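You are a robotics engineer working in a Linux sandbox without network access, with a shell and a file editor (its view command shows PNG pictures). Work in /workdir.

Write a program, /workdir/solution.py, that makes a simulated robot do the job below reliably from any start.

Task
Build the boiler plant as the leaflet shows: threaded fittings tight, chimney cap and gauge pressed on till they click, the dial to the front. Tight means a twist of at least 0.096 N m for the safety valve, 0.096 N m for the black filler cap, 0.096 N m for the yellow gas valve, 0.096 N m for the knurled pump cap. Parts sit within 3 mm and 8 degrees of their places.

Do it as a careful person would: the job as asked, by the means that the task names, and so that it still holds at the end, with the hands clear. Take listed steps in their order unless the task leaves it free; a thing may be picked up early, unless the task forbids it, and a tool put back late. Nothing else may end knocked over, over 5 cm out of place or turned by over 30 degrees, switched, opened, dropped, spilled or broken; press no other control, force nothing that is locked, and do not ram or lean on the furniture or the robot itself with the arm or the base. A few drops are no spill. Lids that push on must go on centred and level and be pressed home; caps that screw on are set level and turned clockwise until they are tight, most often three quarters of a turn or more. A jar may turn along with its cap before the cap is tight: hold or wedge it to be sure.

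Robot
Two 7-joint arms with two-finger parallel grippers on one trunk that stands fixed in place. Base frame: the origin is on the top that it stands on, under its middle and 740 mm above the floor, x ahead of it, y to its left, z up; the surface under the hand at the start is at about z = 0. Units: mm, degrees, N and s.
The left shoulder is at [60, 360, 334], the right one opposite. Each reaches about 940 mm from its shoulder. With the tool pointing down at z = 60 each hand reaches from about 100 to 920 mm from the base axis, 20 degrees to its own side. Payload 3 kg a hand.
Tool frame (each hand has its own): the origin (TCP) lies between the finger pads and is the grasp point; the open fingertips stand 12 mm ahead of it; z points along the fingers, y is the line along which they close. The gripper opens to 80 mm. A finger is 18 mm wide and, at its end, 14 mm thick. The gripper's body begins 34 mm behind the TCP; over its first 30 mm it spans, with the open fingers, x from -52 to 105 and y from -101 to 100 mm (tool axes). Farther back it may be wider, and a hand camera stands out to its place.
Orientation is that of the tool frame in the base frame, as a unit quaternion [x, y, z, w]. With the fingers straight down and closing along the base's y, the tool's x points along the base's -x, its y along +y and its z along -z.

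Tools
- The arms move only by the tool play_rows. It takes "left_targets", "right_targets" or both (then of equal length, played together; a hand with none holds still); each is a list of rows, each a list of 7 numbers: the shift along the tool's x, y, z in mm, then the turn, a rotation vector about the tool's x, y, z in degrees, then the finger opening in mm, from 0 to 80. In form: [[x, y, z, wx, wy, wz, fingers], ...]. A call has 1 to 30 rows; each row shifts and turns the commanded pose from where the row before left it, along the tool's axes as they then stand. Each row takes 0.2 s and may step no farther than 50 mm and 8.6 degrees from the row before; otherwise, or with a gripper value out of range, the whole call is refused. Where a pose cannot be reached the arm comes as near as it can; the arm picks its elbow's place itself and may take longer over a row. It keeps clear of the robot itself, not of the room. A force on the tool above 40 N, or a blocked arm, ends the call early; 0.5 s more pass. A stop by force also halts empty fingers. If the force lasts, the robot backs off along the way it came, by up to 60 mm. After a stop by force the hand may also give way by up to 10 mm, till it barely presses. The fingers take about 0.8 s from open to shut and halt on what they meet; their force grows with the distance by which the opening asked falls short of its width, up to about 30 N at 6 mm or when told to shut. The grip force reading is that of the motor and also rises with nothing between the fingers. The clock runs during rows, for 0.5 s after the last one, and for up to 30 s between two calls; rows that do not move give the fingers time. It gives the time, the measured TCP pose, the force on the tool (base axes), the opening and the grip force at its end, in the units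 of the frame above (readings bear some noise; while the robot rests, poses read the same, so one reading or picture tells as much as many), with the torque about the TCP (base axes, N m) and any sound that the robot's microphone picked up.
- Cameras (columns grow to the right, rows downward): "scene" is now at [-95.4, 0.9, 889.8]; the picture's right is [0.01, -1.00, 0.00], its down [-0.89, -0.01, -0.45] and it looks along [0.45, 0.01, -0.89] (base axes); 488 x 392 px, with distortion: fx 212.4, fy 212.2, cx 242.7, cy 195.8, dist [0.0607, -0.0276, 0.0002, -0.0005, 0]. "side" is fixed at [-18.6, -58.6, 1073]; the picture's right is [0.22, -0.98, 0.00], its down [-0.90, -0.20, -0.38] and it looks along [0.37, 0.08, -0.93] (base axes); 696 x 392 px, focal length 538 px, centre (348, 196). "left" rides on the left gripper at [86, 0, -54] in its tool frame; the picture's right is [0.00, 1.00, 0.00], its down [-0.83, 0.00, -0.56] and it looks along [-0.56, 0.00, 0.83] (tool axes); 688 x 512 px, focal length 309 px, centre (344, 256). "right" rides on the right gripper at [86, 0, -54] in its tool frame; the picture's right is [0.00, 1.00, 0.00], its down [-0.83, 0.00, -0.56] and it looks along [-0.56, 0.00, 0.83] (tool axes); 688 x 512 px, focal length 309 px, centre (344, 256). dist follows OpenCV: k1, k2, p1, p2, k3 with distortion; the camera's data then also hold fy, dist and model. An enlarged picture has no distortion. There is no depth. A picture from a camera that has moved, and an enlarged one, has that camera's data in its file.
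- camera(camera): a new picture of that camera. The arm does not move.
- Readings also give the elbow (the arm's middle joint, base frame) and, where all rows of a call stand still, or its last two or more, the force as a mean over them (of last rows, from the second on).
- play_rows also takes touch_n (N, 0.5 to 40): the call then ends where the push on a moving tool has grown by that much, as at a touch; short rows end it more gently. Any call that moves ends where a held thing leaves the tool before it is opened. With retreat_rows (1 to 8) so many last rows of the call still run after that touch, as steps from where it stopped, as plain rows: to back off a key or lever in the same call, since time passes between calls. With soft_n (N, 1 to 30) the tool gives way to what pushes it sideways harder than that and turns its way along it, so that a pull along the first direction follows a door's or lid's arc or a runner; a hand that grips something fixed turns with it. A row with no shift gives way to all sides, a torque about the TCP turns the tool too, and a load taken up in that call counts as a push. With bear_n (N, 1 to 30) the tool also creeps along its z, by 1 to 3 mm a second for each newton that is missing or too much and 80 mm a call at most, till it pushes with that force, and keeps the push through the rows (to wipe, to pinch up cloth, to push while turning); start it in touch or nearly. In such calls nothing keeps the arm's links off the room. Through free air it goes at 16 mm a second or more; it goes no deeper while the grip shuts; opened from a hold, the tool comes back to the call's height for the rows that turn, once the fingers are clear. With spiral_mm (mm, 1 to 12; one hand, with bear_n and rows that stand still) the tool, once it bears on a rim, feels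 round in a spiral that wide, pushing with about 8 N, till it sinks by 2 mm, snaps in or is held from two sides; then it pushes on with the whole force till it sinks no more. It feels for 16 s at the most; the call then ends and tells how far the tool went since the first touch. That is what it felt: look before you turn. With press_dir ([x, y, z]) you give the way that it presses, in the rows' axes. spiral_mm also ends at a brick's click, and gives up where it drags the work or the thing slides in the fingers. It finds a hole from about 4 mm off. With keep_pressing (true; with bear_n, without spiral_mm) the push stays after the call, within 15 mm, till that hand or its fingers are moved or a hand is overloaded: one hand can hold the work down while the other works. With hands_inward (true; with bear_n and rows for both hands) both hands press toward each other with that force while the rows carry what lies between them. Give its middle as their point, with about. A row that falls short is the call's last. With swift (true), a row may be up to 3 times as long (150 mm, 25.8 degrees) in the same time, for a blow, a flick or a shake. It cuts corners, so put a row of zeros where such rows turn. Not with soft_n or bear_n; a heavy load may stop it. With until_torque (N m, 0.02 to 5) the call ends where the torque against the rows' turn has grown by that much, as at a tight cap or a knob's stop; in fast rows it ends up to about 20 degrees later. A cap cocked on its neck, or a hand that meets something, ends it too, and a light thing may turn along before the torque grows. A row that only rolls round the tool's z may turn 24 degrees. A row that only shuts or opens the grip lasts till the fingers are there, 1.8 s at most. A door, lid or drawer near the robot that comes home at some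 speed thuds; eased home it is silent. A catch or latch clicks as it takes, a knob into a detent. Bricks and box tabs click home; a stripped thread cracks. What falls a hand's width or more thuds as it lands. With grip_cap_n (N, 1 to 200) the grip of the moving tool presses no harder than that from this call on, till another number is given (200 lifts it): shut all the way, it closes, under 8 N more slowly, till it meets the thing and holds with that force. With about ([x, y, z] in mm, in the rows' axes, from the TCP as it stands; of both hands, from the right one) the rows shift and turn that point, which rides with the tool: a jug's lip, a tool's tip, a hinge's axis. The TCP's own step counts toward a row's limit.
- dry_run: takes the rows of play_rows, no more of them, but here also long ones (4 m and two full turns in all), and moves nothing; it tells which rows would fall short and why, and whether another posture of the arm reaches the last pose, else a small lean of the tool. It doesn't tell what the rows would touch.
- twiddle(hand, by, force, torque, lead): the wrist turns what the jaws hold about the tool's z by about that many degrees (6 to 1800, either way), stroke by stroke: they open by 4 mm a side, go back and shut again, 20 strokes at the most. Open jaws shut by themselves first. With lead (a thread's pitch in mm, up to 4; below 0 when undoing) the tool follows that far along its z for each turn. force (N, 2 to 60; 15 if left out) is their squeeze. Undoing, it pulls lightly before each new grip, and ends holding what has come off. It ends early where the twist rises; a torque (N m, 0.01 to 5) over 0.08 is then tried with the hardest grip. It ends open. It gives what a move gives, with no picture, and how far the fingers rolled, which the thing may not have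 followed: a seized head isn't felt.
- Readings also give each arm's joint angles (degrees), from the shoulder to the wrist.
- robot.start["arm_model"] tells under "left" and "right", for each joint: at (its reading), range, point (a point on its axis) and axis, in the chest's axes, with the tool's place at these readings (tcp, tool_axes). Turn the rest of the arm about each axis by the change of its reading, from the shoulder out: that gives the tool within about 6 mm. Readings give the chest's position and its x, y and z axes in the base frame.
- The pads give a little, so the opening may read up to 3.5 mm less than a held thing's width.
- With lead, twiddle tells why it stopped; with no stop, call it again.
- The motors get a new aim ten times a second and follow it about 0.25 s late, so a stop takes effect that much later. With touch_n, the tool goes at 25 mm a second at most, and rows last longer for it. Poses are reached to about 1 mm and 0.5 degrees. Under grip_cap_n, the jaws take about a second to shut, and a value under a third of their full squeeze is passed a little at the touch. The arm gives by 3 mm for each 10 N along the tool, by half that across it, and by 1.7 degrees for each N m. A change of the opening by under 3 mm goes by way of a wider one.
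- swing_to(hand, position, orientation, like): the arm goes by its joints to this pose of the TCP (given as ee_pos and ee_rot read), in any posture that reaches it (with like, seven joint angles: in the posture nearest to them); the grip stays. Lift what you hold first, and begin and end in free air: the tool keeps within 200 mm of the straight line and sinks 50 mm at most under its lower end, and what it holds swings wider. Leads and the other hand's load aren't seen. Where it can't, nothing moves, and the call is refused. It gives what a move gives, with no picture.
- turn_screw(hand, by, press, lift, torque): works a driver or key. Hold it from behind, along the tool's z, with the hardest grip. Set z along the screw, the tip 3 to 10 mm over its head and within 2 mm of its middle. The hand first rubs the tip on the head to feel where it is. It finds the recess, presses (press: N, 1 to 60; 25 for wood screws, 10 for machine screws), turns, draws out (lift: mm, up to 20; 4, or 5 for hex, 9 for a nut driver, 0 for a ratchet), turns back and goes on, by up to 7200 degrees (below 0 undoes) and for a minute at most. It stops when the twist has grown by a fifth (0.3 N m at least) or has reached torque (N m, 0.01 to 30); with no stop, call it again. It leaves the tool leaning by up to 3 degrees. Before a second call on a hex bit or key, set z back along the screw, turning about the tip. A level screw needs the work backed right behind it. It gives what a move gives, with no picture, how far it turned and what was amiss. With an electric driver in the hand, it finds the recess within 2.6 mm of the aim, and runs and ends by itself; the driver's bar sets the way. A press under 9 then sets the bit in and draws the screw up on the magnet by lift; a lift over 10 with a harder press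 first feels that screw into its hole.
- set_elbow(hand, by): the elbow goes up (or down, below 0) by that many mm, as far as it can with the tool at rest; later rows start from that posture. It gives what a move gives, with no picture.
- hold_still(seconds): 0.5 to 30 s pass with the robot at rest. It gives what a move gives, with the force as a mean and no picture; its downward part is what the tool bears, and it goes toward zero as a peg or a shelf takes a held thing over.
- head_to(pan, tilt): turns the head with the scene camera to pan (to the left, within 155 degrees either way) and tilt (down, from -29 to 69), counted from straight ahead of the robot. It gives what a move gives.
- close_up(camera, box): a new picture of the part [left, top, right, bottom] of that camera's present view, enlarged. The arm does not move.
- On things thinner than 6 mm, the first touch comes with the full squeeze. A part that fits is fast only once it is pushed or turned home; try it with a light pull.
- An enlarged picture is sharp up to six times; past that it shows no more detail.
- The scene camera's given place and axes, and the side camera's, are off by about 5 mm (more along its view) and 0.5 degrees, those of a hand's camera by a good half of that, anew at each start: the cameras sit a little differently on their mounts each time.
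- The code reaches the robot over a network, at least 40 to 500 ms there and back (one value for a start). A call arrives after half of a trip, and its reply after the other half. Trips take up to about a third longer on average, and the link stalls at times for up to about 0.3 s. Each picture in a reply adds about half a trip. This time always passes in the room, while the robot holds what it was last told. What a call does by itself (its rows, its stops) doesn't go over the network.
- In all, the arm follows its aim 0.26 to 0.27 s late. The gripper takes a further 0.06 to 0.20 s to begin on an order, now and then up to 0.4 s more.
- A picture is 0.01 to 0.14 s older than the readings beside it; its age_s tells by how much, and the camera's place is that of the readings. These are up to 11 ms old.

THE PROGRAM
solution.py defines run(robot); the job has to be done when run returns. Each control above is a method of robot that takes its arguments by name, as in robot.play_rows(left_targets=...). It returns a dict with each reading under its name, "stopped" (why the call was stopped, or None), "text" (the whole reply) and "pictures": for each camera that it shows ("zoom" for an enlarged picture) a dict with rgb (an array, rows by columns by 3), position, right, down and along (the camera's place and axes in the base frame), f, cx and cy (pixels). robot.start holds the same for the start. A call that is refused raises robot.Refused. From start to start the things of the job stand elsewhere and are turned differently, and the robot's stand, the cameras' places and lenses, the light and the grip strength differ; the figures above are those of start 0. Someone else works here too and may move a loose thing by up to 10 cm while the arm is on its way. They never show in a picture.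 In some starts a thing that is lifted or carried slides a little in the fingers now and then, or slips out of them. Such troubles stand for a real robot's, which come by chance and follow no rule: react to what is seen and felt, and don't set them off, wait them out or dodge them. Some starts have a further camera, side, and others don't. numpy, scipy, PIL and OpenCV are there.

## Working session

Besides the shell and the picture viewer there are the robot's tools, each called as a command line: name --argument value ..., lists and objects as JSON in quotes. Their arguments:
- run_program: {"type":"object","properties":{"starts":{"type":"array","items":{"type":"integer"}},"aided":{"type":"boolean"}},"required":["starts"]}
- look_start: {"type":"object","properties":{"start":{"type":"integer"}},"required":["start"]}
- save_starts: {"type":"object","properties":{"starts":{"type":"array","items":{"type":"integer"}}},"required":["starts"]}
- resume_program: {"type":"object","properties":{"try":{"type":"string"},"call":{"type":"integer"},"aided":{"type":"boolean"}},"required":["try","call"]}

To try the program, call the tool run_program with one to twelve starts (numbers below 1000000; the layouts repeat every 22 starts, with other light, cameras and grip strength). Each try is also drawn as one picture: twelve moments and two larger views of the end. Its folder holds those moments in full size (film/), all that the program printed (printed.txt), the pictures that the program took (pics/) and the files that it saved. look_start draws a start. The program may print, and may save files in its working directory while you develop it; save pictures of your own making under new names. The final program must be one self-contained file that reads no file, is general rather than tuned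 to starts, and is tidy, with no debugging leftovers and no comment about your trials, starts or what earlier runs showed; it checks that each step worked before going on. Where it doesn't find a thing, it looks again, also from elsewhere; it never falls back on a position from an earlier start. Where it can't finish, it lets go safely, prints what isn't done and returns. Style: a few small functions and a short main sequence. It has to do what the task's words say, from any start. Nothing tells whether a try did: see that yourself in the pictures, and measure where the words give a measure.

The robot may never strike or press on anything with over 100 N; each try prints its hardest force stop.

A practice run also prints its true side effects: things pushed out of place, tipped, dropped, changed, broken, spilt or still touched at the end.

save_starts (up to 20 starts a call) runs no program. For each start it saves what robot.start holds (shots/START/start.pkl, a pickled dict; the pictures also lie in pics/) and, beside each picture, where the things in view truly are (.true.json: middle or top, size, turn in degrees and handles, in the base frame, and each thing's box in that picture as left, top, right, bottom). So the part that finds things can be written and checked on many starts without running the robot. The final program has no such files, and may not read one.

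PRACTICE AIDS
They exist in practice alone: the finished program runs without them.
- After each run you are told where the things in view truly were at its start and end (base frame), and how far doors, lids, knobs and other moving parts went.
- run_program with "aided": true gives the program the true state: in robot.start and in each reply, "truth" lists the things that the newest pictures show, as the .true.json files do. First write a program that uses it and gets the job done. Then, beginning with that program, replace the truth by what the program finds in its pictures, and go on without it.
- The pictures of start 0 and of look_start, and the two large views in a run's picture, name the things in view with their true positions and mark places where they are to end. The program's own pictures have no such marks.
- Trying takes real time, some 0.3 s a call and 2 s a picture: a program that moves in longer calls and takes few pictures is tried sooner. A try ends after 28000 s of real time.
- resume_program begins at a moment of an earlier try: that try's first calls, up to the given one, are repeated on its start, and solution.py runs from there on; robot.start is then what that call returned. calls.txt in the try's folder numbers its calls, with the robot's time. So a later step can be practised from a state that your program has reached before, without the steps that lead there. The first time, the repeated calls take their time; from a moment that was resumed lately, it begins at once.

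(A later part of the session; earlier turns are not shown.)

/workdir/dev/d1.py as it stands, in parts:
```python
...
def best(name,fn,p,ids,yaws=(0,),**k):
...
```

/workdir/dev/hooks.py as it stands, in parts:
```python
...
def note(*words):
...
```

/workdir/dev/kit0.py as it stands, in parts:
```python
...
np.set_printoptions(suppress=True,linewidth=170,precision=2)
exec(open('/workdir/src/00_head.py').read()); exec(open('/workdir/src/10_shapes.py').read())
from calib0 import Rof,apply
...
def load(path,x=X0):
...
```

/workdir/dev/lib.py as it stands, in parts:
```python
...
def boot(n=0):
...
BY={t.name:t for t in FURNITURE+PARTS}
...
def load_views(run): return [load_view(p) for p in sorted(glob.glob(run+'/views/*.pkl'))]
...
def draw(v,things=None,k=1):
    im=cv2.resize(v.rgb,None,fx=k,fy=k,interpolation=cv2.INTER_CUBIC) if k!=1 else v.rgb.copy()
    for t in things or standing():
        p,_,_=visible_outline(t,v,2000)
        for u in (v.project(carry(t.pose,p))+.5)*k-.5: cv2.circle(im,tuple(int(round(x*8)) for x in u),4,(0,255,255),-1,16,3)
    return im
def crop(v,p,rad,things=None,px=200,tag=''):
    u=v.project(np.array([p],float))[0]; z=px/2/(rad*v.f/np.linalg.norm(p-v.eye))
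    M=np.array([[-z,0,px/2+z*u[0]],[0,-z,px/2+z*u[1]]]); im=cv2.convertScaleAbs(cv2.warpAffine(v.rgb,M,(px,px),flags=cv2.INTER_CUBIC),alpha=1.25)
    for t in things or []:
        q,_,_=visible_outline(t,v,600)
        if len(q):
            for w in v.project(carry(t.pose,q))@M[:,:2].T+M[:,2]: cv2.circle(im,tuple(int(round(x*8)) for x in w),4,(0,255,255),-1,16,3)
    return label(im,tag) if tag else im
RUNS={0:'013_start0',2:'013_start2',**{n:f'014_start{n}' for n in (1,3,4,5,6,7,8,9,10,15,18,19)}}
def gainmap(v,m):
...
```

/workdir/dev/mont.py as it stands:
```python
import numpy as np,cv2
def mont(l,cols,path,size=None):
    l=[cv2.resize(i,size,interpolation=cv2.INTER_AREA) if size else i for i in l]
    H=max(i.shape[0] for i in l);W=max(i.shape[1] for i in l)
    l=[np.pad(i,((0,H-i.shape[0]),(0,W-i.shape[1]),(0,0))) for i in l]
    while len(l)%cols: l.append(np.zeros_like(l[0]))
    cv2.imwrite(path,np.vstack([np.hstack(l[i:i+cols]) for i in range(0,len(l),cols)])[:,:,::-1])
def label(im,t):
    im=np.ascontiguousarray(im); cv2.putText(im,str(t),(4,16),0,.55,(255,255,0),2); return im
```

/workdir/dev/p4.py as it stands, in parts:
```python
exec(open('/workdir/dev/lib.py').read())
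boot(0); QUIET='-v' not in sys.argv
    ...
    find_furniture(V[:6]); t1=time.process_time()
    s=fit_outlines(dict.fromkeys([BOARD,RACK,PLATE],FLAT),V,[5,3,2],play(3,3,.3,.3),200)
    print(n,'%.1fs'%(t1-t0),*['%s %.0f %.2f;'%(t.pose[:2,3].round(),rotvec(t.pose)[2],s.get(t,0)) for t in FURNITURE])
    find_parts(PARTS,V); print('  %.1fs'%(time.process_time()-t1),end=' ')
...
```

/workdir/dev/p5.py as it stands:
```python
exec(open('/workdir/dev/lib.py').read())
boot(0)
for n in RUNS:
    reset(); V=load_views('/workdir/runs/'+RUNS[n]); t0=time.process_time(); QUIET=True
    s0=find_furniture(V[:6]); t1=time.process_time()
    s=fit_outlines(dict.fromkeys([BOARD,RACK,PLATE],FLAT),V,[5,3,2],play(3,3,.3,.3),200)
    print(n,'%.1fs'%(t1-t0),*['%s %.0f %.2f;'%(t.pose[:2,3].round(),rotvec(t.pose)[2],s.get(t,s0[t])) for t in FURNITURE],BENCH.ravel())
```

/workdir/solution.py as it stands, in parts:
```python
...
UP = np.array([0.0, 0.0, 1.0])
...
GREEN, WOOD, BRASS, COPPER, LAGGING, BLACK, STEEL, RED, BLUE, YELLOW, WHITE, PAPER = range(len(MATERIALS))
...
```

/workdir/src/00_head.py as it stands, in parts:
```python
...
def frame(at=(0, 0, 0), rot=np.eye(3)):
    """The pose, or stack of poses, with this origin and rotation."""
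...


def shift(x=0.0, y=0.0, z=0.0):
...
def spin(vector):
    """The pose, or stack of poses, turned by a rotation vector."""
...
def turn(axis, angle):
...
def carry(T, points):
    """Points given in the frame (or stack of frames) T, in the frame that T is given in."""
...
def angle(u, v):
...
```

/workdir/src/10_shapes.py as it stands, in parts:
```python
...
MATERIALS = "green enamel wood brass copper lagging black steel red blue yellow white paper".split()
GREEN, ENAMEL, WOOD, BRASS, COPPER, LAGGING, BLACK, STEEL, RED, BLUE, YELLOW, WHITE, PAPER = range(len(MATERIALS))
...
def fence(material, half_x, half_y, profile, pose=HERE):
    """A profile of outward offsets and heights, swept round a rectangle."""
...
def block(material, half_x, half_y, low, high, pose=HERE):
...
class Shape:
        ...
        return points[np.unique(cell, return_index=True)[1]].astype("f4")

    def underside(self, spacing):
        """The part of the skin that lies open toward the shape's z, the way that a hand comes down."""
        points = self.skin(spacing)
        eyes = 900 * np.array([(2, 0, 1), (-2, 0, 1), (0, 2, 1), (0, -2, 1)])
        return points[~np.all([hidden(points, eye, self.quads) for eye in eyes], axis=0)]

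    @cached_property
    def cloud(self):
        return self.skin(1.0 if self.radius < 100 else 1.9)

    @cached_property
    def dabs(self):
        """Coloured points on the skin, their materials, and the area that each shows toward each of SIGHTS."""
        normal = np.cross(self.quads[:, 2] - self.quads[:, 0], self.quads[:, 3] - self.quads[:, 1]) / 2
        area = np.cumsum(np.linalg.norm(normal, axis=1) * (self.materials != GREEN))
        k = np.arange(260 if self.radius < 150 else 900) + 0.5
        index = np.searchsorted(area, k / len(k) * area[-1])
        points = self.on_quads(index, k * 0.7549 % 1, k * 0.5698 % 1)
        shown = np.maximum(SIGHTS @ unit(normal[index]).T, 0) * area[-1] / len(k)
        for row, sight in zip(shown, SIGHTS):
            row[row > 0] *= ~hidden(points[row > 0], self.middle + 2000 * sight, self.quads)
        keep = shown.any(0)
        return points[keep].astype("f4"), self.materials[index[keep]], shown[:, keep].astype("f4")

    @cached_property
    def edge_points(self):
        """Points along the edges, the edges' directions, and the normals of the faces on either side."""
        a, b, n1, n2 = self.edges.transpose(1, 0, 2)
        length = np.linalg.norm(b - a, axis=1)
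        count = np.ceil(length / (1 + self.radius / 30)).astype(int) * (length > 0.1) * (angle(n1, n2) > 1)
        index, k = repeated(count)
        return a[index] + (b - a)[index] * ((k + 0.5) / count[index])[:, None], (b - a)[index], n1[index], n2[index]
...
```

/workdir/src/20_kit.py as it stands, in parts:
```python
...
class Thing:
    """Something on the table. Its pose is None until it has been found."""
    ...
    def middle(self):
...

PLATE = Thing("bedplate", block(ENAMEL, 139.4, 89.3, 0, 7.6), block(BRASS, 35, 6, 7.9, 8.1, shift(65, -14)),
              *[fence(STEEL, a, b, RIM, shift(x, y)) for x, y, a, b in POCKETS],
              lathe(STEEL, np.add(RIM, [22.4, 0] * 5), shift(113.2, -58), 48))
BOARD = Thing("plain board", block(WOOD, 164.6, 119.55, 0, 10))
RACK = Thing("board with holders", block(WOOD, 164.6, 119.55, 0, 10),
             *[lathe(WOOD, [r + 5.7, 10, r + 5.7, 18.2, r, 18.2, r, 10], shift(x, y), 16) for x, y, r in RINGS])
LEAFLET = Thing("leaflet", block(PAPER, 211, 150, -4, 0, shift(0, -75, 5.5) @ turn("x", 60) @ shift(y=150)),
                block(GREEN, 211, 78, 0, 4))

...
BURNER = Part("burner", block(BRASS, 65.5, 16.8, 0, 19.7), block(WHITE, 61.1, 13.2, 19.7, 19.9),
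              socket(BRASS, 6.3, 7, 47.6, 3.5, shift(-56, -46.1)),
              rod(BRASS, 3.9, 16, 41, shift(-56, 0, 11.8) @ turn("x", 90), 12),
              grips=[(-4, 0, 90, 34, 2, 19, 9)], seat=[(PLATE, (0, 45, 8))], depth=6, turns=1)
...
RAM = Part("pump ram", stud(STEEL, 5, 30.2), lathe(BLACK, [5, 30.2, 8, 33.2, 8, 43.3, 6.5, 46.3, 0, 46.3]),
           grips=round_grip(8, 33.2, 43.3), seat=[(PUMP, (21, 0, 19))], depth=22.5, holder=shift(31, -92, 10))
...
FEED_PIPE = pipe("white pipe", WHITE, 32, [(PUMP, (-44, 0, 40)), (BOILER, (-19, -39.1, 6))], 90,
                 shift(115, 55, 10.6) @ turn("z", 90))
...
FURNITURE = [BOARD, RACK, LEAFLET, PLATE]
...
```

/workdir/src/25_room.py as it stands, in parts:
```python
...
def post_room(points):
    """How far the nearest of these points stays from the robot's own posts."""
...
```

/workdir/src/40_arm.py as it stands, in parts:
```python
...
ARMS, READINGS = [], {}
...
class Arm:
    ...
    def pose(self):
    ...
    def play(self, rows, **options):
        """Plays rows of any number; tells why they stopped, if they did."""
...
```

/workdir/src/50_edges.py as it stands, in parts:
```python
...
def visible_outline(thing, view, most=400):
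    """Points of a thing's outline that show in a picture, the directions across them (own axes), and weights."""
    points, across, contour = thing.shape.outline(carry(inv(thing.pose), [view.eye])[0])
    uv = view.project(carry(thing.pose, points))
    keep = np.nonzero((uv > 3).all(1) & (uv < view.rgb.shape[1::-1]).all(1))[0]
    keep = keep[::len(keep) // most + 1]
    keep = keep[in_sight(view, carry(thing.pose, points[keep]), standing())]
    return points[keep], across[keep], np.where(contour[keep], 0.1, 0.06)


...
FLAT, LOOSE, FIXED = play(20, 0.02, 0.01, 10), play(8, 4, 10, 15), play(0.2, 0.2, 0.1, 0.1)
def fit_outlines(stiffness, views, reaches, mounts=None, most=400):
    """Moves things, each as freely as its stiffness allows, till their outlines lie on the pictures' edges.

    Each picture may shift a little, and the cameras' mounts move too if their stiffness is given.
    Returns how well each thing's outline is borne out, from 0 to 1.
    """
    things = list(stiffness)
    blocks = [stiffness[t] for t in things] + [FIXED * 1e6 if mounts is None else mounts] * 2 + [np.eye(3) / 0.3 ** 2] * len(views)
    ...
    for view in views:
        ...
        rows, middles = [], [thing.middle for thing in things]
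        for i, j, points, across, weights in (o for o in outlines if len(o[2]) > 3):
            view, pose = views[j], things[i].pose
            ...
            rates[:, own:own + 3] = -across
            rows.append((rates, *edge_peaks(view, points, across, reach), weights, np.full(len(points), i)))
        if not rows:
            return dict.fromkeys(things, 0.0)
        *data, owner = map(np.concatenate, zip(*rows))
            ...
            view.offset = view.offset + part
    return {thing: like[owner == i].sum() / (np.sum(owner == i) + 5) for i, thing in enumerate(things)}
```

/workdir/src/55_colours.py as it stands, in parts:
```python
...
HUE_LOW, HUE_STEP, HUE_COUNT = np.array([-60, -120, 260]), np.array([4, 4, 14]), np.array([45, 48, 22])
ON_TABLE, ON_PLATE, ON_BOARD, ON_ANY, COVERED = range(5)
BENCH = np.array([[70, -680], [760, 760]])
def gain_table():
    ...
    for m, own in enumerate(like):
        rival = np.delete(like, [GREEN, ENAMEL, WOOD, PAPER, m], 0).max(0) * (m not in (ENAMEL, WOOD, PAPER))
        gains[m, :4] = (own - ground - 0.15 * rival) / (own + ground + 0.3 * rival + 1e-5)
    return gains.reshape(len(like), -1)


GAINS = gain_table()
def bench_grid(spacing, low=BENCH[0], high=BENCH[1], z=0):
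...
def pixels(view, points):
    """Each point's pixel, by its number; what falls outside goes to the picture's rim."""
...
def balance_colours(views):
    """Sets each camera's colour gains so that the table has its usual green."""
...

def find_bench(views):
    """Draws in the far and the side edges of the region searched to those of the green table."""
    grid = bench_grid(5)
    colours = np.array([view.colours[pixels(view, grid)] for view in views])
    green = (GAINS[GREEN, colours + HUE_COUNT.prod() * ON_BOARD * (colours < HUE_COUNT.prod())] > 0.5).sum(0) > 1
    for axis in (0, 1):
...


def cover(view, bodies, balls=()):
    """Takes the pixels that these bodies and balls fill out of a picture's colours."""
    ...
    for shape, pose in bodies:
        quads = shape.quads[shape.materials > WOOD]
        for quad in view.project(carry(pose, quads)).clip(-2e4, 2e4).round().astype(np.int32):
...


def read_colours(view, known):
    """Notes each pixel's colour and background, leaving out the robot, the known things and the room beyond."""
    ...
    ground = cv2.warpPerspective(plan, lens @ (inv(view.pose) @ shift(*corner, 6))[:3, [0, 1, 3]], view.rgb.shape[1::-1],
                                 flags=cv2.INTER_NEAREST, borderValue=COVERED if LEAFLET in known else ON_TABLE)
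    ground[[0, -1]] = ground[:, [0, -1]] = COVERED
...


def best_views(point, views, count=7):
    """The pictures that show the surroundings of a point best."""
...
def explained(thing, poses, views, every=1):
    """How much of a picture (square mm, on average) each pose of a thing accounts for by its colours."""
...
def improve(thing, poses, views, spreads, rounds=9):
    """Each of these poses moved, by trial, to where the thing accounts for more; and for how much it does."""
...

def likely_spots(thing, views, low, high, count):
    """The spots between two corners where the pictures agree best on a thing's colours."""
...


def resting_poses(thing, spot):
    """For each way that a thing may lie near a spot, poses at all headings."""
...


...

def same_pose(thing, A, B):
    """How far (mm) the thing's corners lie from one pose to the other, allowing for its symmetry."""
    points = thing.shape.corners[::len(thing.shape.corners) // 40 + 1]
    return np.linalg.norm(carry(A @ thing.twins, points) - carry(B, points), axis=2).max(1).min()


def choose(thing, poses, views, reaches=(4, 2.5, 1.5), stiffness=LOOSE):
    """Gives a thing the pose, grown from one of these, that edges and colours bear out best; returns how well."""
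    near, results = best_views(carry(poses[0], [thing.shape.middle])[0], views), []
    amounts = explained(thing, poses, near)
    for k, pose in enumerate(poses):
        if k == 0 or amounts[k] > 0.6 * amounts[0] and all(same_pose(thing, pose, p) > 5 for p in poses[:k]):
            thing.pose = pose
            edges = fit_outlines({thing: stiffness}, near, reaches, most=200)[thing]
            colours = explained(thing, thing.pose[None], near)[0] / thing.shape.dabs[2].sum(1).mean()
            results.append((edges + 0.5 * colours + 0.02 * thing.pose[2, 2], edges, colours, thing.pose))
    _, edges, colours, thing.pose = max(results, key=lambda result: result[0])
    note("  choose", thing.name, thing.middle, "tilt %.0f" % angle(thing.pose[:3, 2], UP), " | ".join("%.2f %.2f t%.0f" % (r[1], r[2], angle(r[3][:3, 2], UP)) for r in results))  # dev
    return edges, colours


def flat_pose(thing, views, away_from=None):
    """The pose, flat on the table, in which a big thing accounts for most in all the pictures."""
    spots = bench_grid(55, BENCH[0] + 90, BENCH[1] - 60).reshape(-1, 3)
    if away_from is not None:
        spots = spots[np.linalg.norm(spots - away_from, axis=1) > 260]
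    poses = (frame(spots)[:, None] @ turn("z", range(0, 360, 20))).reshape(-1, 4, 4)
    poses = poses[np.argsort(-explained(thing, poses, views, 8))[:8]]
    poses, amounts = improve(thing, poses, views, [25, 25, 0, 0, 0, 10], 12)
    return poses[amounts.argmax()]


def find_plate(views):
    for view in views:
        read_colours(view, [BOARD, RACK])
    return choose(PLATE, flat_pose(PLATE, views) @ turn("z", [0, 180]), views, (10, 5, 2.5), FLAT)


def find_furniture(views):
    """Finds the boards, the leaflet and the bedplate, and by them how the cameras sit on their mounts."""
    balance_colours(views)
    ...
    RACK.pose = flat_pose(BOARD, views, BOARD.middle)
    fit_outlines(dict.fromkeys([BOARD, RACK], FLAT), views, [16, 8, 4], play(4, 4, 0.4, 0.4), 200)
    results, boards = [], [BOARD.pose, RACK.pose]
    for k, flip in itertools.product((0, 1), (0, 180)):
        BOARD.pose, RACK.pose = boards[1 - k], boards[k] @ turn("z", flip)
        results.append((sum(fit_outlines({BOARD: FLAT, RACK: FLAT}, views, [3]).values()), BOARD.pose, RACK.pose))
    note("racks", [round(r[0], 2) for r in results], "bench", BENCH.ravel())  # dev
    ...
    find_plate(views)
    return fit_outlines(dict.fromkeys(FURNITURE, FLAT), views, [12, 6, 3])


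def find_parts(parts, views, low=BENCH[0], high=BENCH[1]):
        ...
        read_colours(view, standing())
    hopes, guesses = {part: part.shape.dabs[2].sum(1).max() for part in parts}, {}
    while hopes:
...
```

View /workdir/tmp/a.png

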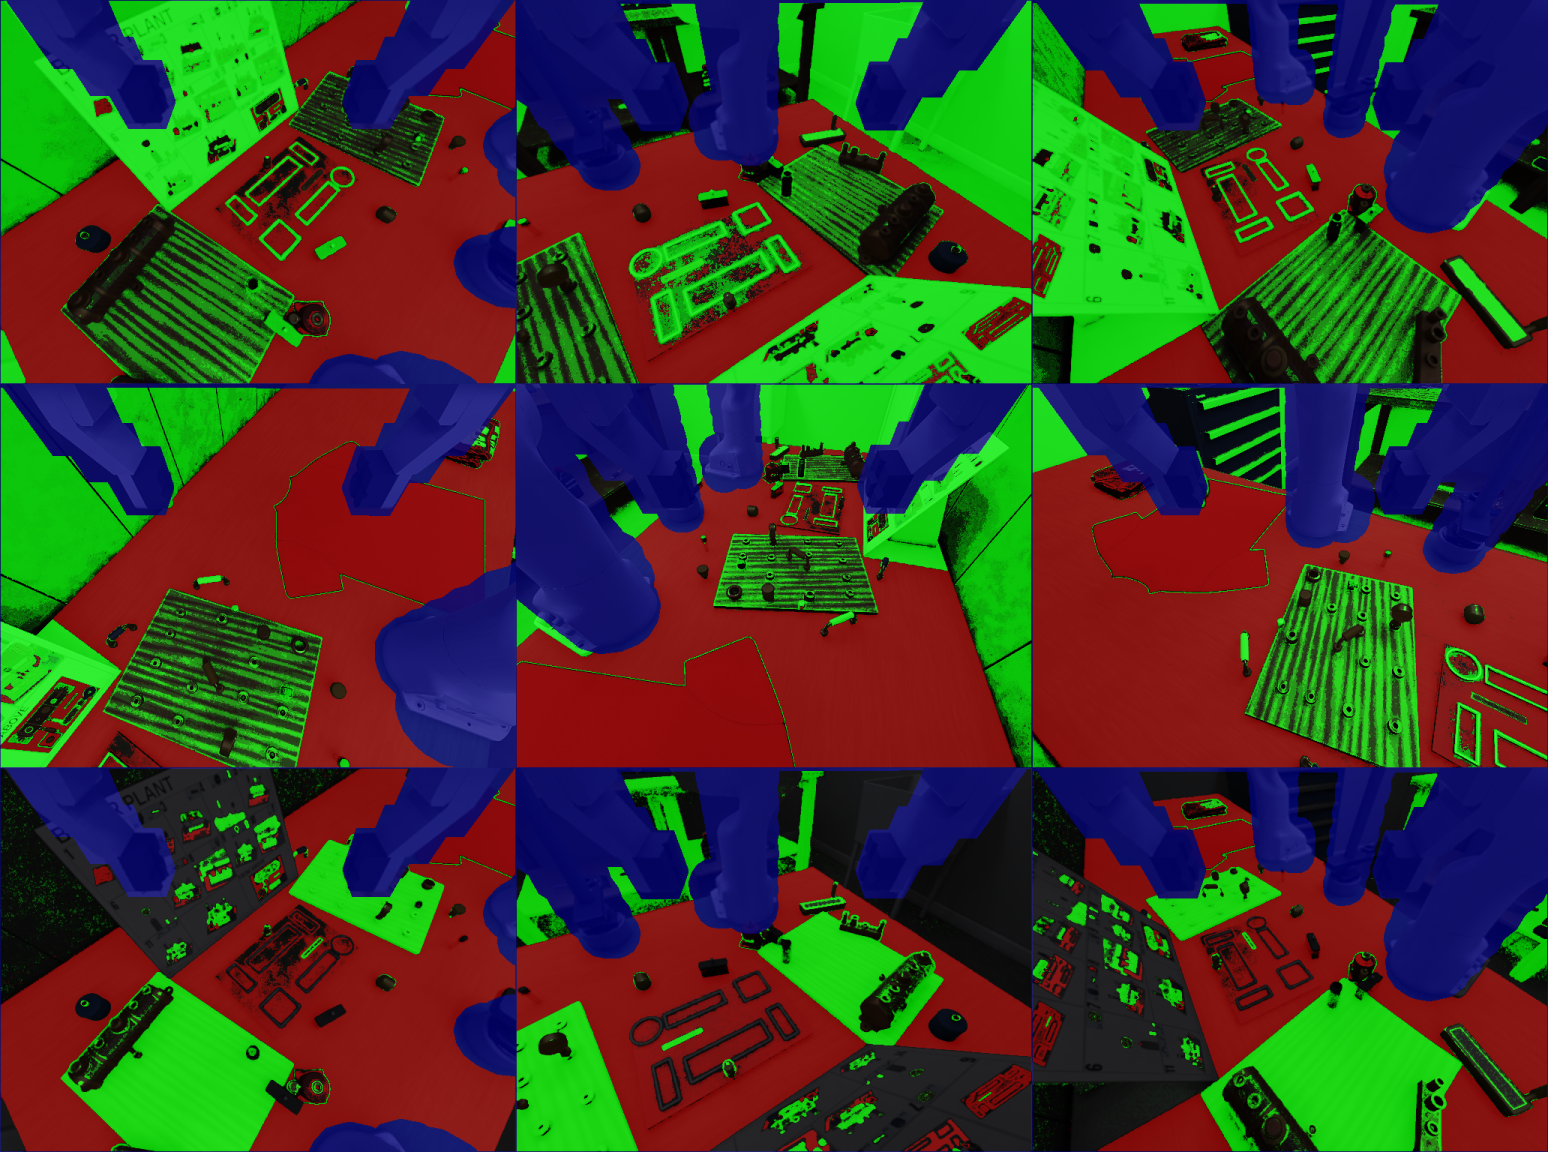

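```bash
cd /workdir; export OMP_NUM_THREADS=1 OPENBLAS_NUM_THREADS=1
python3 - <<'EOF'
p='/workdir/src/55_colours.py'; s=open(p).read()
s=s.replace('''        rival = np.delete(like, [GREEN, ENAMEL, WOOD, PAPER, m], 0).max(0) * (m not in (ENAMEL, WOOD, PAPER))
        gains[m, :4] = (own - ground - 0.15 * rival) / (own + ground + 0.3 * rival + 1e-5)
''','''        rival = 0.3 * np.delete(like, [GREEN, ENAMEL, WOOD, PAPER, m], 0).max(0)
        blame = 0 if m in (ENAMEL, WOOD, PAPER) else 0.5
        gains[m, :4] = (own - ground - blame * rival) / (own + ground + rival + 1e-4)
''')
s=s.replace("borderValue=COVERED if LEAFLET in known else ON_TABLE)","borderValue=COVERED)")
s=s.replace('''    find_bench(views)
    LEAFLET.pose,''','''    find_bench(views)
    for view in views:
        read_colours(view, [])
    LEAFLET.pose,''')
s=s.replace("[16, 8, 4], play(4, 4, 0.4, 0.4), 200)","[30, 16, 8, 4], play(3, 3, 0.3, 0.3), 200)")
s=s.replace('''        BOARD.pose, RACK.pose = boards[1 - k], boards[k] @ turn("z", flip)
        results.append((sum(fit_outlines({BOARD: FLAT, RACK: FLAT}, views, [3]).values()), BOARD.pose, RACK.pose))''','''        BOARD.pose, RACK.pose = boards[1 - k], boards[k] @ turn("z", flip)
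        results.append((fit_outlines({RACK: FLAT}, views, [5, 3])[RACK], BOARD.pose, RACK.pose))''')
s=s.replace("views, [12, 6, 3])","views, [25, 12, 6, 3])")
open(p,'w').write(s)
p='/workdir/src/20_kit.py'; s=open(p).read()
s=s.replace('''block(PAPER, 211, 150, -4, 0, shift(0, -75, 5.5) @ turn("x", 60) @ shift(y=150)),
                block(GREEN, 211, 78, 0, 4))''','''fence(PAPER, 211, 150, [0, -1, 0, 0, -150, 0], PAGE), block(GREEN, 211, 150, -4, -1, PAGE),
                block(GREEN, 211, 78, 0, 4))''').replace('PLATE = Thing(','PAGE = shift(0, -75, 5.5) @ turn("x", 60) @ shift(y=150)\n\nPLATE = Thing(').replace("]\n\nPAGE","]\nPAGE")
open(p,'w').write(s)
p='/workdir/src/55_colours.py'; s=open(p).read()
s=s.replace("quads = shape.quads[shape.materials > WOOD]","quads = shape.quads[(shape.materials != WOOD) & (shape.materials != ENAMEL)]")
open(p,'w').write(s)
EOF
python3 dev/p5.py
```

```text
0 3.3s [375. 299.] 12 0.50; [ 374. -301.] 12 0.45; [611.  20.] -90 0.21; [380.  -1.] -90 0.47; [  70 -680  715  525]
2 3.3s [366. 419.] -163 0.56; [ 375. -200.] 12 0.48; [612. 143.] -89 0.17; [254. 100.] 22 0.48; [  70 -680  715  635]
1 3.6s [375. 250.] -168 0.43; [ 375. -351.] 12 0.44; [610. -51.] -90 0.31; [380. -50.] -90 0.46; [  70 -680  725  485]
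3 3.0s [381. 260.] 10 0.57; [ 381. -356.] 11 0.43; [610. -48.] -90 0.35; [379. -49.] -90 0.50; [  70 -680  715  480]
4 3.4s [375. 307.] 9 0.53; [ 368. -309.] 9 0.45; [610.  -0.] -90 0.40; [380.  -0.] -90 0.48; [  70 -680  720  530]
5 3.9s [374. 399.] 12 0.51; [ 374. -209.] 10 0.46; [608. 102.] -90 0.40; [320.  84.] -15 0.49; [  70 -680  720  630]
6 3.7s [370. 354.] -167 0.45; [ 374. -251.] 12 0.48; [611.  30.] -90 0.45; [380.  49.] -90 0.46; [  70 -680  715  580]
7 4.1s [374. 351.] -168 0.58; [ 375. -249.] 12 0.42; [609.  52.] -90 0.40; [380.  51.] -90 0.50; [  70 -680  715  580]
8 4.1s [375. 250.] -168 0.55; [ 376. -351.] 12 0.47; [610. -49.] -90 0.50; [380. -50.] -90 0.49; [  70 -680  720  480]
9 4.3s [375. 451.] 12 0.46; [ 375. -150.] 12 0.45; [608. 151.] -90 0.43; [380. 151.] -90 0.46; [  70 -680  715  675]
10 4.6s [375. 350.] -168 0.52; [ 376. -251.] 12 0.50; [610.  52.] -90 0.37; [380.  50.] -90 0.52; [  70 -680  715  575]
15 4.5s [374. 250.] -168 0.50; [ 372. -356.] 13 0.47; [611. -54.] -90 0.48; [380. -50.] -90 0.48; [  70 -680  715  480]
18 4.9s [373. 451.] 12 0.52; [ 375. -149.] 12 0.48; [609. 152.] -90 0.40; [330. 159.] 170 0.52; [  70 -680  725  690]
19 4.3s [359. 256.] 10 0.53; [ 375. -351.] 12 0.44; [610. -50.] -90 0.48; [339. -80.] -0 0.47; [  70 -680  720  490]
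```

```bash
cd /workdir; export OMP_NUM_THREADS=1 OPENBLAS_NUM_THREADS=1
python3 - <<'EOF'
s=open('/workdir/dev/p4.py').read()
s=s.replace("    s=fit_outlines(dict.fromkeys([BOARD,RACK,PLATE],FLAT),V,[5,3,2],play(3,3,.3,.3),200)","""    for v in V: read_colours(v,[])
    LEAFLET.pose=improve(LEAFLET,LEAFLET.pose[None],V,[8,15,0,0,0,2])[0][0]
    s=fit_outlines(dict.fromkeys(FURNITURE,FLAT),V,[8,4,2],play(3,3,.3,.3),200)""")
open('/workdir/dev/p4.py','w').write(s)
EOF
python3 dev/p4.py 1 -v | cut -c1-170
```

```text
racks [np.float64(0.22), np.float64(0.44), np.float64(0.17), np.float64(0.17)] bench [  70 -680  725  485]
  choose bedplate [379.99 -50.15   6.85] tilt 0 0.42 0.77 t0 | 0.14 0.55 t0
1 3.9s [375. 250.] -168 0.43; [ 375. -351.] 12 0.44; [609. -50.] -90 0.41; [380. -50.] -90 0.46;
  choose boiler [480.05 272.78  46.77] tilt 0 0.37 0.61 t0 | 0.20 0.39 t2
  choose gas tank [227.39 190.82  41.26] tilt 0 0.48 0.67 t0 | 0.11 0.45 t159 | 0.38 0.52 t0 | 0.10 0.51 t125 | 0.14 0.42 t112
  choose burner [328.54 281.5   34.59] tilt 0 0.47 0.37 t0 | 0.38 0.29 t1
  choose pump [405.35 302.91  34.91] tilt 1 0.42 0.58 t1 | 0.30 0.60 t0 | 0.17 0.41 t171 | 0.21 0.38 t101 | 0.16 0.38 t161 | 0.20 0.37 t168
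  choose water tank [214.16 283.92  34.75] tilt 1 0.44 0.74 t1 | 0.20 0.63 t163 | 0.48 0.64 t177 | 0.18 0.64 t160 | 0.15 0.61 t85
  choose left saddle [244.03 -46.22  22.79] tilt 0 0.50 0.63 t0 | 0.50 0.58 t1 | 0.53 0.63 t179 | 0.53 0.63 t179
  choose right saddle [368.32 141.52  21.53] tilt 179 0.45 0.65 t1 | 0.49 0.69 t179 | 0.45 0.67 t1 | 0.09 0.44 t69
  choose chimney [ 709.41 -200.83    4.33] tilt 83 0.06 0.61 t83 | 0.04 0.54 t107 | 0.07 0.53 t74 | 0.07 0.55 t108 | 0.06 0.49 t37 | 0.04 0.42 t157
  choose gauge [ 304.99 -322.65   20.47] tilt 80 0.31 0.67 t80 | 0.13 0.48 t101 | 0.10 0.40 t108
  choose dome [ 395.18 -209.26   18.44] tilt 18 0.16 0.61 t162 | 0.30 0.59 t18 | 0.29 0.56 t16 | 0.18 0.61 t159 | 0.22 0.50 t76 | 0.27 0.59 t17
  choose blue pipe [ 595.25 -392.9    21.23] tilt 0 0.33 0.72 t0
  choose pump ram [703.85 100.51  12.56] tilt 65 0.10 0.76 t65 | 0.12 0.67 t37 | 0.09 0.51 t96 | 0.07 0.64 t155 | 0.11 0.41 t116 | 0.08 0.40 t102
  choose gas valve [ 463.98 -133.27   23.89] tilt 1 0.39 0.84 t1
  choose pump cap [ 340.35 -450.47   23.14] tilt 1 0.41 0.56 t1 | 0.31 0.54 t178 | 0.14 0.37 t86
  choose chimney cap [ 271.66 -464.77   16.73] tilt 5 0.45 0.58 t5 | 0.37 0.54 t173 | 0.17 0.45 t66
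  choose filler cap [272.84 140.57  26.68] tilt 17 0.11 0.89 t22 | 0.11 0.89 t17 | 0.12 0.86 t47 | 0.09 0.63 t139 | 0.09 0.61 t139 | 0.08 0.60 t139
  choose white pipe [706.69   3.64   5.62] tilt 81 0.02 0.35 t81 | 0.02 0.29 t88 | 0.03 0.22 t115 | 0.01 0.29 t101 | 0.02 0.31 t171 | 0.00 0.23 t113
  choose safety valve [ 393.02 -504.     21.7 ] tilt 1 0.34 0.63 t1 | 0.18 0.53 t170 | 0.18 0.52 t171 | 0.33 0.60 t1
  choose yellow pipe [ 191.18 -183.35   21.07] tilt 1 0.36 0.60 t1
  choose wing valve [ 698.6  -252.16    6.18] tilt 123 0.15 0.56 t122 | 0.08 0.63 t87 | 0.16 0.56 t123 | 0.06 0.51 t85 | 0.08 0.60 t13 | 0.07 0.56 t161
  17.2s left saddle d12 t179/0 y58; chimney d558 t83/0 y590; dome d6 t18/90 y0; wing valve d254 t123/0 y259; pump ram d525 t65/0 y548; white pipe d242 t81/68 y0; 
```

```bash
cd /workdir; export OMP_NUM_THREADS=1 OPENBLAS_NUM_THREADS=1
python3 - <<'EOF'
p='/workdir/src/55_colours.py'; s=open(p).read()
a=s.index("def resting_poses"); b=s.index("def flat_pose")
s=s[:a]+'''def same_pose(thing, A, B):
    """How far (mm) the thing's corners lie from one pose to the other, allowing for its symmetry."""
    points = thing.shape.corners[::len(thing.shape.corners) // 40 + 1]
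    return np.linalg.norm(carry(A @ thing.twins, points) - carry(B, points), axis=2).max(1).min()


def distinct(thing, poses, amounts, count):
    """The best few of these poses that differ from each other and account for nearly as much as the best."""
    kept = []
    for k in np.argsort(-amounts)[:6 * count]:
        if len(kept) < count and amounts[k] >= amounts.max() - 0.4 * abs(amounts.max()) and all(
                same_pose(thing, poses[k], pose) > 0.5 * thing.shape.radius for pose in kept):
            kept.append(poses[k])
    return np.array(kept)


def resting_poses(part, spot, views, reach, count):
    """The best few ways in which a part may stand or lie near a spot, improved by trial, and their amounts."""
    sides = spin([(0, 0, 0), (180, 0, 0), (0, 90, 0), (90, 0, 0), (0, -90, 0), (-90, 0, 0)])
    steps = frame(list(itertools.product((-reach, 0, reach), (-reach, 0, reach), (0, 9))))
    poses = []
    for k, side in enumerate(sides[:{1: 6, 2: 4}.get(len(part.twins), 3)] @ frame(-part.shape.middle)):
        headings = turn("z", range(0, 360 // len(part.twins) if k < 2 else 360, 15))
        poses.append(shift(*spot[:2], -carry(side, part.shape.corners)[:, 2].min()) @ headings @ side)
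    poses = steps @ np.concatenate(poses)[:, None]
    amounts = explained(part, poses.reshape(-1, 4, 4), views[:5], 4).reshape(len(poses), -1)
    starts = distinct(part, poses[np.arange(len(poses)), amounts.argmax(1)], amounts.max(1), count)
    return improve(part, starts, views, np.repeat([2 + part.shape.radius / 15, 4 + part.shape.radius / 5], 3))


def best_guess(part, views, low, high):
    """The pose between two corners in which a part accounts for most, that amount, and the pictures used."""
    found = []
    for spot in likely_spots(part, views, low, high, 4):
        near = best_views(spot, views)
        poses, amounts = resting_poses(part, spot, near, 2 + part.shape.radius / 10, 2)
        found.append((poses[amounts.argmax()], amounts.max(), near))
    return max(found, key=lambda each: each[1])


def choose(thing, poses, views, reaches=(4, 2.5, 1.5), stiffness=LOOSE):
    """Gives a thing the pose, grown from one of these, that edges and colours bear out best; returns how well."""
    top = thing.shape.corners[thing.shape.corners[:, 2] > thing.shape.corners[:, 2].max() - 0.5]
    stands_on_head = np.ptp(top[:, :2], axis=0).min() > 0.5 * top[0, 2]
    results = []
    for thing.pose in poses:
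        edges, length = fit_outlines({thing: stiffness}, views, reaches, most=160)[thing]
        colours = explained(thing, thing.pose[None], views)[0] / thing.shape.dabs[2].sum(1).mean()
        odd = np.interp(thing.pose[2, 2], [-0.8, -0.4, 0.6, 0.9], [0.03 if stands_on_head else 0.2, 0.02, 0.02, 0])
        results.append((edges, length, colours, odd, thing.pose))
    usual = np.mean([result[1] for result in results]) + 1
    edges, _, colours, _, thing.pose = max(results, key=lambda r: (r[0] - 0.15) * r[1] / usual + 0.5 * r[2] - r[3])
    note("  choose", thing.name, thing.middle, "tilt %.0f" % angle(thing.pose[:3, 2], UP), " | ".join("%.2f %.2f %.2f t%.0f" % (r[0], r[1] / usual, r[2], angle(r[4][:3, 2], UP)) for r in results))  # dev
    return edges, colours


'''+s[b:]
a=s.index("    hopes, guesses =")
s=s[:a]+'''    guesses = {part: (None, part.shape.dabs[2].sum(1).max(), []) for part in parts}
    while guesses:
        part = max(guesses, key=lambda each: guesses[each][1])
        pose, amount, near = guesses.pop(part)
        if pose is None or explained(part, pose[None], near)[0] < amount - 0.1 * abs(amount):
            guesses[part] = best_guess(part, views, low, high)
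            continue
        poses, amounts = resting_poses(part, carry(pose, [part.shape.middle])[0], near, 2, 10)
        part.trust = choose(part, distinct(part, np.r_[poses, [pose]], np.r_[amounts, amount], 8), near)
        for view in views:
            cover(view, [(part.shape, part.pose)])
'''
s=s.replace("results.append((fit_outlines({RACK: FLAT}, views, [5, 3])[RACK], BOARD.pose","results.append((fit_outlines({RACK: FLAT}, views, [5, 3])[RACK][0], BOARD.pose")
a=s.index("    green = (GAINS[GREEN"); b=s.index("def cover(")
s=s[:a]+'''    seen = colours < HUE_COUNT.prod()
    green = (GAINS[GREEN, colours + seen * ON_BOARD * HUE_COUNT.prod()] > 0.95).sum(0) > 0.5 * seen.sum(0)
    for axis in (0, 1):
        on = np.moveaxis(grid, axis, 0)[green.mean(1 - axis) > 0.12, 0, axis]
        BENCH[:, axis] = on[0], on[-1] - 5


'''+s[b:]
open(p,'w').write(s)
p='/workdir/src/50_edges.py'; s=open(p).read()
s=s.replace('''    keep = keep[::len(keep) // most + 1]
''','''    every = len(keep) // most + 1
    keep = keep[::every]
''').replace("np.where(contour[keep], 0.1, 0.06)","np.where(contour[keep], 0.1, 0.06), every")
s=s.replace("for i, j, points, across, weights in (o","for i, j, points, across, weights, every in (o")
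s=s.replace("weights, np.full(len(points), i)))","weights, np.tile([i, every], (len(points), 1))))")
s=s.replace("return dict.fromkeys(things, 0.0)","return dict.fromkeys(things, (0, 0))")
s=s.replace("""    return {thing: like[owner == i].sum() / (np.sum(owner == i) + 5) for i, thing in enumerate(things)}""","""    borne, length = (np.bincount(owner[:, 0], w * owner[:, 1], len(things)) for w in (like, 1))
    return dict(zip(things, zip(borne / (length + 5), length)))""")
s=s.replace("Returns how well each thing's outline is borne out, from 0 to 1.","Returns for each thing how well its outline is borne out (0 to 1) and how many of its points showed.")
open(p,'w').write(s)
s=open('/workdir/dev/lib.py').read().replace("p,_,_=visible_outline","p,*_=visible_outline").replace("q,_,_=visible_outline","q,*_=visible_outline"); open('/workdir/dev/lib.py','w').write(s)
s=open('/workdir/dev/p4.py').read().replace("s.get(t,0))","s[t][0])").replace("for t in FURNITURE])","for t in FURNITURE],BENCH.ravel())"); open('/workdir/dev/p4.py','w').write(s)
EOF
python3 dev/p4.py 1 -v | cut -c1-190
```

```text
racks [np.float64(0.22), np.float64(0.44), np.float64(0.17), np.float64(0.17)] bench [  70 -680  705  485]
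  choose bedplate [379.89 -50.31   6.85] tilt 0 0.41 0.99 0.69 t0 | 0.15 1.01 0.52 t0
1 4.0s [375. 250.] -168 0.43; [ 375. -351.] 12 0.43; [609. -50.] -90 0.41; [380. -50.] -90 0.46; [  70 -680  705  485]
  choose boiler [480.1  272.82  46.72] tilt 0 0.37 1.00 0.60 t0
  choose gas tank [227.4  190.82  41.25] tilt 0 0.50 1.56 0.67 t0 | 0.09 0.66 0.45 t155 | 0.11 0.85 0.49 t100 | 0.11 0.77 0.44 t110 | 0.11 0.91 0.46 t96 | 0.40 1.57 0.51 t0 | 0.13 0.89 0.47 
  choose burner [328.52 281.45  34.66] tilt 0 0.46 1.00 0.38 t0
  choose pump [405.28 302.83  34.95] tilt 0 0.29 1.27 0.56 t0 | 0.40 1.27 0.56 t0 | 0.11 0.45 0.32 t142
  choose water tank [214.15 283.89  34.79] tilt 1 0.44 1.40 0.72 t1 | 0.42 0.65 0.66 t179 | 0.13 0.82 0.63 t85 | 0.15 0.90 0.62 t85 | 0.14 0.99 0.62 t84 | 0.13 0.87 0.57 t99 | 0.13 1.20 0.59
  choose left saddle [368.08 141.59  32.73] tilt 1 0.44 1.11 0.62 t1 | 0.47 0.86 0.66 t179 | 0.10 0.97 0.46 t88 | 0.08 1.05 0.48 t104
  choose right saddle [244.1  -46.18  22.85] tilt 1 0.49 1.13 0.63 t1 | 0.17 0.90 0.43 t107 | 0.10 0.97 0.44 t114
  choose chimney [271.12 141.47  40.68] tilt 0 0.44 1.39 0.50 t0 | 0.52 0.61 0.43 t180
  choose dome [ 395.05 -204.36   15.35] tilt 90 0.19 1.14 0.68 t95 | 0.35 0.86 0.70 t90 | 0.16 1.40 0.59 t162 | 0.23 1.04 0.63 t75 | 0.24 0.69 0.61 t17 | 0.15 0.87 0.57 t95
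  choose gauge [ 304.92 -322.69   20.39] tilt 79 0.31 1.04 0.63 t79 | 0.14 0.96 0.52 t85
  choose blue pipe [ 595.26 -392.88   21.22] tilt 0 0.33 1.00 0.72 t0
  choose gas valve [ 464.24 -133.45   23.73] tilt 0 0.41 1.00 0.90 t0
  choose pump cap [ 340.39 -450.44   23.19] tilt 1 0.42 0.89 0.56 t1 | 0.30 1.11 0.53 t176 | 0.14 0.93 0.38 t90 | 0.12 1.00 0.43 t99 | 0.12 1.06 0.37 t94 | 0.12 0.94 0.33 t77 | 0.14 1.04 0.3
  choose pump ram [ 699.23 -200.38    5.18] tilt 94 0.06 0.94 0.43 t65 | 0.04 1.05 0.68 t94
  choose chimney cap [ 271.74 -464.91   16.87] tilt 4 0.45 1.39 0.59 t4 | 0.35 0.95 0.42 t167 | 0.18 0.79 0.40 t109 | 0.20 0.76 0.19 t117 | 0.16 1.07 0.42 t72 | 0.18 1.04 0.21 t73
  choose safety valve [ 393.1  -504.15   21.76] tilt 2 0.33 0.98 0.57 t2 | 0.19 1.02 0.46 t168
  choose filler cap [ 297.83 -374.48   18.9 ] tilt 90 0.27 0.79 0.55 t12 | 0.38 1.07 0.55 t92 | 0.39 1.07 0.56 t90 | 0.22 0.95 0.43 t87 | 0.25 0.95 0.49 t80 | 0.23 1.16 0.40 t87
  choose wing valve [  60.28 -446.04    2.77] tilt 17 0.12 0.85 0.52 t17 | 0.11 1.09 0.51 t171 | 0.07 1.13 0.05 t79 | 0.10 0.90 0.51 t110 | 0.11 0.87 0.55 t109 | 0.12 1.11 0.52 t70 | 0.06 1.
  choose yellow pipe [ 191.23 -183.45   21.17] tilt 0 0.36 1.00 0.63 t0
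  choose white pipe [ 391.82 -192.19   16.42] tilt 26 0.07 1.05 -0.14 t59 | 0.09 0.94 -0.14 t26
  18.7s wing valve d480 t17/0 y482; pump ram d446 t94/0 y448; white pipe d246 t26/68 y0; 
```

```bash
cd /workdir; export OMP_NUM_THREADS=1 OPENBLAS_NUM_THREADS=1
python3 - <<'EOF'
p='/workdir/src/55_colours.py'; s=open(p).read()
a=s.index("def likely_spots"); b=s.index("def same_pose")
s=s[:a]+'''def likely_spots(part, views, low, high, count):
    """The spots between two corners where the pictures agree best on a part's main colours."""
    gain, spacing = GAINS[part.shape.shares > 0.4].clip(-0.3).max(0), 3 + part.shape.radius / 15
    grid = np.stack([bench_grid(spacing, np.maximum(low, BENCH[0] + 25), np.minimum(high, BENCH[1] - 30), z)
                     for z in np.linspace(6, 1.8 * part.shape.middle[2] + 6, 4)])
    colours = np.array([view.colours[pixels(view, grid)] for view in views])
    votes = gain[colours].sum(0) / ((colours < COVERED * HUE_COUNT.prod()).sum(0) + 0.15 * len(views))
    blur = np.sqrt(part.shape.area) / 5 / spacing
    votes, spots = np.max([cv2.GaussianBlur(layer, (0, 0), blur) for layer in votes], axis=0), []
    votes[post_room(grid[1][:, :, None]) < 0] = -1
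    for _ in range(count):
        spots.append(grid[1].reshape(-1, 3)[votes.argmax()])
        votes[np.linalg.norm(grid[1] - spots[-1], axis=2) < 10 + 0.6 * part.shape.radius] = -1
    return spots


'''+s[b:]
s=s.replace("@ frame(-part.shape.middle)):\n        headings","@ frame(-part.shape.heart)):\n        headings")
s=s.replace("resting_poses(part, carry(pose, [part.shape.middle])[0], near, 2, 10)","resting_poses(part, carry(pose, [part.shape.heart])[0], near, 2, 10)")
s=s.replace("thing.shape.dabs[2].sum(1).mean()","thing.shape.area").replace("part.shape.dabs[2].sum(1).max()","1.3 * part.shape.area")
s=s.replace('''        found.append((poses[amounts.argmax()], amounts.max(), near))
    return max(found, key=lambda each: each[1])
''','''        found.append((poses[amounts.argmax()], amounts.max(), near))
    worth = np.array([amount for _, amount, _ in found]) / part.shape.area
    close = np.nonzero(worth > worth.max() - 0.3)[0]
    for k in close if len(close) > 1 else []:
        part.pose = found[k][0]
        worth[k] += 1.5 * fit_outlines({part: LOOSE}, found[k][2], (4, 2), most=160)[part][0]
    part.pose = None
    note("  guess", part.name, *["%s %.2f %.2f |" % (carry(f[0], [part.shape.middle])[0].round(), f[1] / part.shape.area, w) for f, w in zip(found, worth)])  # dev
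    return found[worth.argmax()]
''')
open(p,'w').write(s)
p='/workdir/src/10_shapes.py'; s=open(p).read()
s=s.replace('''    @cached_property
    def edge_points''','''    @cached_property
    def area(self):
        return self.dabs[2].sum(1).mean()

    @cached_property
    def shares(self):
        """How much each material stands out, beside the one that stands out most; steel mirrors and counts less."""
        shares = np.bincount(self.dabs[1], self.dabs[2].sum(0), len(MATERIALS))
        shares[STEEL] /= 4
        return shares / shares.max()

    @cached_property
    def heart(self):
        """The middle of the material that stands out most."""
        return self.dabs[0][self.dabs[1] == self.shares.argmax()].mean(0)

    @cached_property
    def edge_points''')
open(p,'w').write(s)
EOF
(python3 dev/p4.py 0 1 2 3 4 5 6 > tmp/o1.txt &  python3 dev/p4.py 7 8 9 10 15 18 19 > tmp/o2.txt; wait); cat tmp/o1.txt tmp/o2.txt | cut -c1-250
```

```text
0 3.9s [375. 299.] 12 0.49; [ 374. -301.] 12 0.42; [608.  -1.] -90 0.39; [380.  -1.] -90 0.47; [  70 -680  710  525]
  19.9s pump ram d595 t35/0 y607; white pipe d413 t10/0 y420; blue pipe d11 t30/72 y0; 
1 3.3s [375. 250.] -168 0.43; [ 375. -351.] 12 0.43; [609. -50.] -90 0.41; [380. -50.] -90 0.46; [  70 -680  705  485]
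  23.1s burner d36 t1/0 y157; white pipe d249 t7/68 y0; 
2 4.4s [366. 419.] -163 0.55; [ 375. -200.] 12 0.48; [613. 136.] -91 0.19; [254. 100.] 22 0.48; [  70 -680  715  635]
  21.8s burner d48 t161/0 y187; white pipe d501 t17/0 y514; 
3 4.7s [381. 260.] 10 0.56; [ 381. -356.] 11 0.42; [608. -48.] -90 0.37; [379. -49.] -90 0.49; [  70 -680  710  480]
  19.7s burner d36 t12/13 y0; pump ram d442 t99/0 y467; 
4 4.6s [375. 307.] 9 0.53; [ 368. -309.] 9 0.45; [612.  -1.] -89 0.27; [380.  -0.] -90 0.48; [  70 -680  705  530]
  24.0s burner d36 t1/0 y158; wing valve d570 t88/0 y577; white pipe d734 t9/0 y764; 
5 3.9s [374. 400.] 12 0.51; [ 374. -209.] 10 0.46; [608. 101.] -90 0.37; [320.  83.] -15 0.49; [  70 -680  720  630]
  21.2s burner d46 t157/0 y187; pump ram d188 t54/0 y192; white pipe d712 t14/0 y712; 
6 4.4s [370. 354.] -167 0.45; [ 374. -251.] 12 0.47; [613.  29.] -90 0.30; [380.  49.] -90 0.46; [  70 -680  720  580]
  22.1s pump ram d622 t107/0 y640; white pipe d373 t23/101 y0; blue pipe d15 t165/82 y0; 
7 3.9s [374. 351.] -168 0.58; [ 375. -249.] 12 0.42; [608.  52.] -90 0.38; [380.  51.] -90 0.49; [  70 -680  710  580]
  20.5s wing valve d618 t84/0 y627; pump ram d491 t74/0 y512; white pipe d494 t134/0 y507; 
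8 3.5s [375. 250.] -168 0.55; [ 376. -351.] 12 0.45; [609. -50.] -90 0.42; [380. -50.] -90 0.49; [  70 -680  710  480]
  21.2s burner d47 t146/0 y195; white pipe d706 t15/71 y0; 
9 4.2s [375. 451.] 12 0.45; [ 375. -150.] 12 0.46; [608. 151.] -90 0.38; [380. 150.] -90 0.44; [  70 -680  705  675]
  24.3s pump ram d698 t69/0 y711; 
10 4.6s [375. 350.] -168 0.52; [ 376. -251.] 12 0.49; [609.  51.] -90 0.40; [380.  50.] -90 0.52; [  70 -680  710  575]
  24.3s pump ram d682 t71/0 y705; white pipe d688 t12/0 y690; blue pipe d22 t165/92 y0; 
15 4.7s [374. 250.] -168 0.49; [ 372. -356.] 13 0.46; [611. -55.] -90 0.41; [380. -50.] -90 0.48; [  70 -680  715  475]
  22.2s burner d34 t1/0 y156; pump ram d4 t13/0 y9; white pipe d412 t8/0 y430; 
18 3.9s [373. 451.] 12 0.52; [ 375. -149.] 12 0.48; [607. 152.] -90 0.39; [330. 159.] 170 0.50; [  70 -680  705  690]
  22.9s burner d60 t88/0 y142; gas tank d1254 t97/0 y1288; white pipe d216 t7/108 y0; 
19 4.5s [359. 256.] 10 0.52; [ 375. -351.] 12 0.43; [609. -50.] -90 0.41; [339. -80.] -0 0.47; [  70 -680  725  485]
  22.1s burner d55 t174/0 y202; pump ram d225 t71/0 y239; white pipe d409 t11/0 y414; 
```

```bash
cd /workdir; export OMP_NUM_THREADS=1 OPENBLAS_NUM_THREADS=1
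python3 dev/p4.py 10 -v | grep -E "pump ram|white pipe|blue pipe|burner" | cut -c1-200
python3 - <<'EOF'
exec(open('/workdir/dev/lib.py').read())
boot(0); V=load_views('runs/'+RUNS[10]); balance_colours(V); W,M=pickle.load(open('data/found10.pkl','rb'))
for k,p in W.items(): BY[k].pose=p
for a,m in zip(ARMS,M): a.mount=m
BENCH[1]=710,575
for v in V: read_colours(v,FURNITURE)
ims=[]
for p,ms in (((181,-262,25),(WHITE,BRASS,COPPER)),((418,-415,24),(BLACK,STEEL)),((192,-333,7),(BLUE,COPPER))):
    p=np.array(p,float)
    for v in best_views(p,V)[:3]:
        ims.append(crop(v,p,50,px=150)); rgb=v.rgb
        for m in (list(ms)+[ms[0]])[:3]:
            v.rgb=gainmap(v,m); ims.append(crop(v,p,50,px=150,tag=MATERIALS[m])); v.rgb=rgb
mont(ims,12,'tmp/a.png')
for t in (FEED_PIPE,RAM,BURNER): print(t.name,t.shape.shares,t.shape.heart,t.shape.area)
EOF
```

```text
  guess burner [ 334. -396.   28.] -0.14 -0.05 | [ 355. -362.   12.] -0.24 -0.15 | [ 309. -191.   28.] -0.49 -0.49 | [287. 417.  20.] -0.25 -0.12 |
  guess white pipe [354. 358.  17.] 0.40 0.61 | [339. 408.  13.] 0.45 0.66 | [350. 373.  10.] 0.47 0.65 | [ 354. -415.   29.] -0.19 -0.19 |
  guess blue pipe [ 342. -346.   30.] -0.12 -0.00 | [ 348. -413.   19.] -0.09 0.03 | [ 300. -206.   40.] -0.10 0.08 | [ 182. -321.   22.] -0.01 0.15 |
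  guess pump ram [ 243. -240.   17.] 0.13 0.13 | [ 420. -416.   25.] 0.39 0.39 | [693. 214.  14.] 0.76 0.76 | [529. 359.   6.] 0.26 0.26 |
  choose white pipe [335.95 408.81  16.7 ] tilt 12 0.14 0.58 0.46 t12 | 0.10 1.05 0.36 t69 | 0.14 1.10 0.32 t62 | 0.10 1.14 0.34 t84 | 0.10 1.12 0.25 t149
  choose pump ram [699.09 206.03  10.76] tilt 71 0.06 1.03 0.73 t71 | 0.07 1.04 0.70 t78 | 0.05 1.00 0.71 t62 | 0.05 0.91 0.62 t102
  choose blue pipe [ 181.63 -320.46   21.87] tilt 165 0.10 1.00 -0.04 t165
  guess burner [284. 419.  21.] -0.23 -0.23 | [365. 378.  28.] 0.07 0.41 | [327. 380.  33.] 0.26 1.02 | [ 589. -118.   25.] 0.00 0.00 |
  choose burner [327.39 380.73  33.56] tilt 1 0.50 1.00 0.29 t1
  25.8s pump ram d682 t71/0 y705; white pipe d688 t12/0 y690; blue pipe d22 t165/92 y0; 
white pipe [0.   0.   0.   0.6  0.41 0.   0.   0.   0.   0.   0.   1.   0.  ] [ 0.16  0.05 35.98] 882.2383
pump ram [0.   0.   0.   0.   0.   0.   1.   0.26 0.   0.   0.   0.   0.  ] [-0.08  0.01 39.25] 490.3789
burner [0.   0.   0.   1.   0.   0.   0.   0.   0.   0.   0.   0.19 0.  ] [-11.73  -5.99  11.76] 5060.125
```

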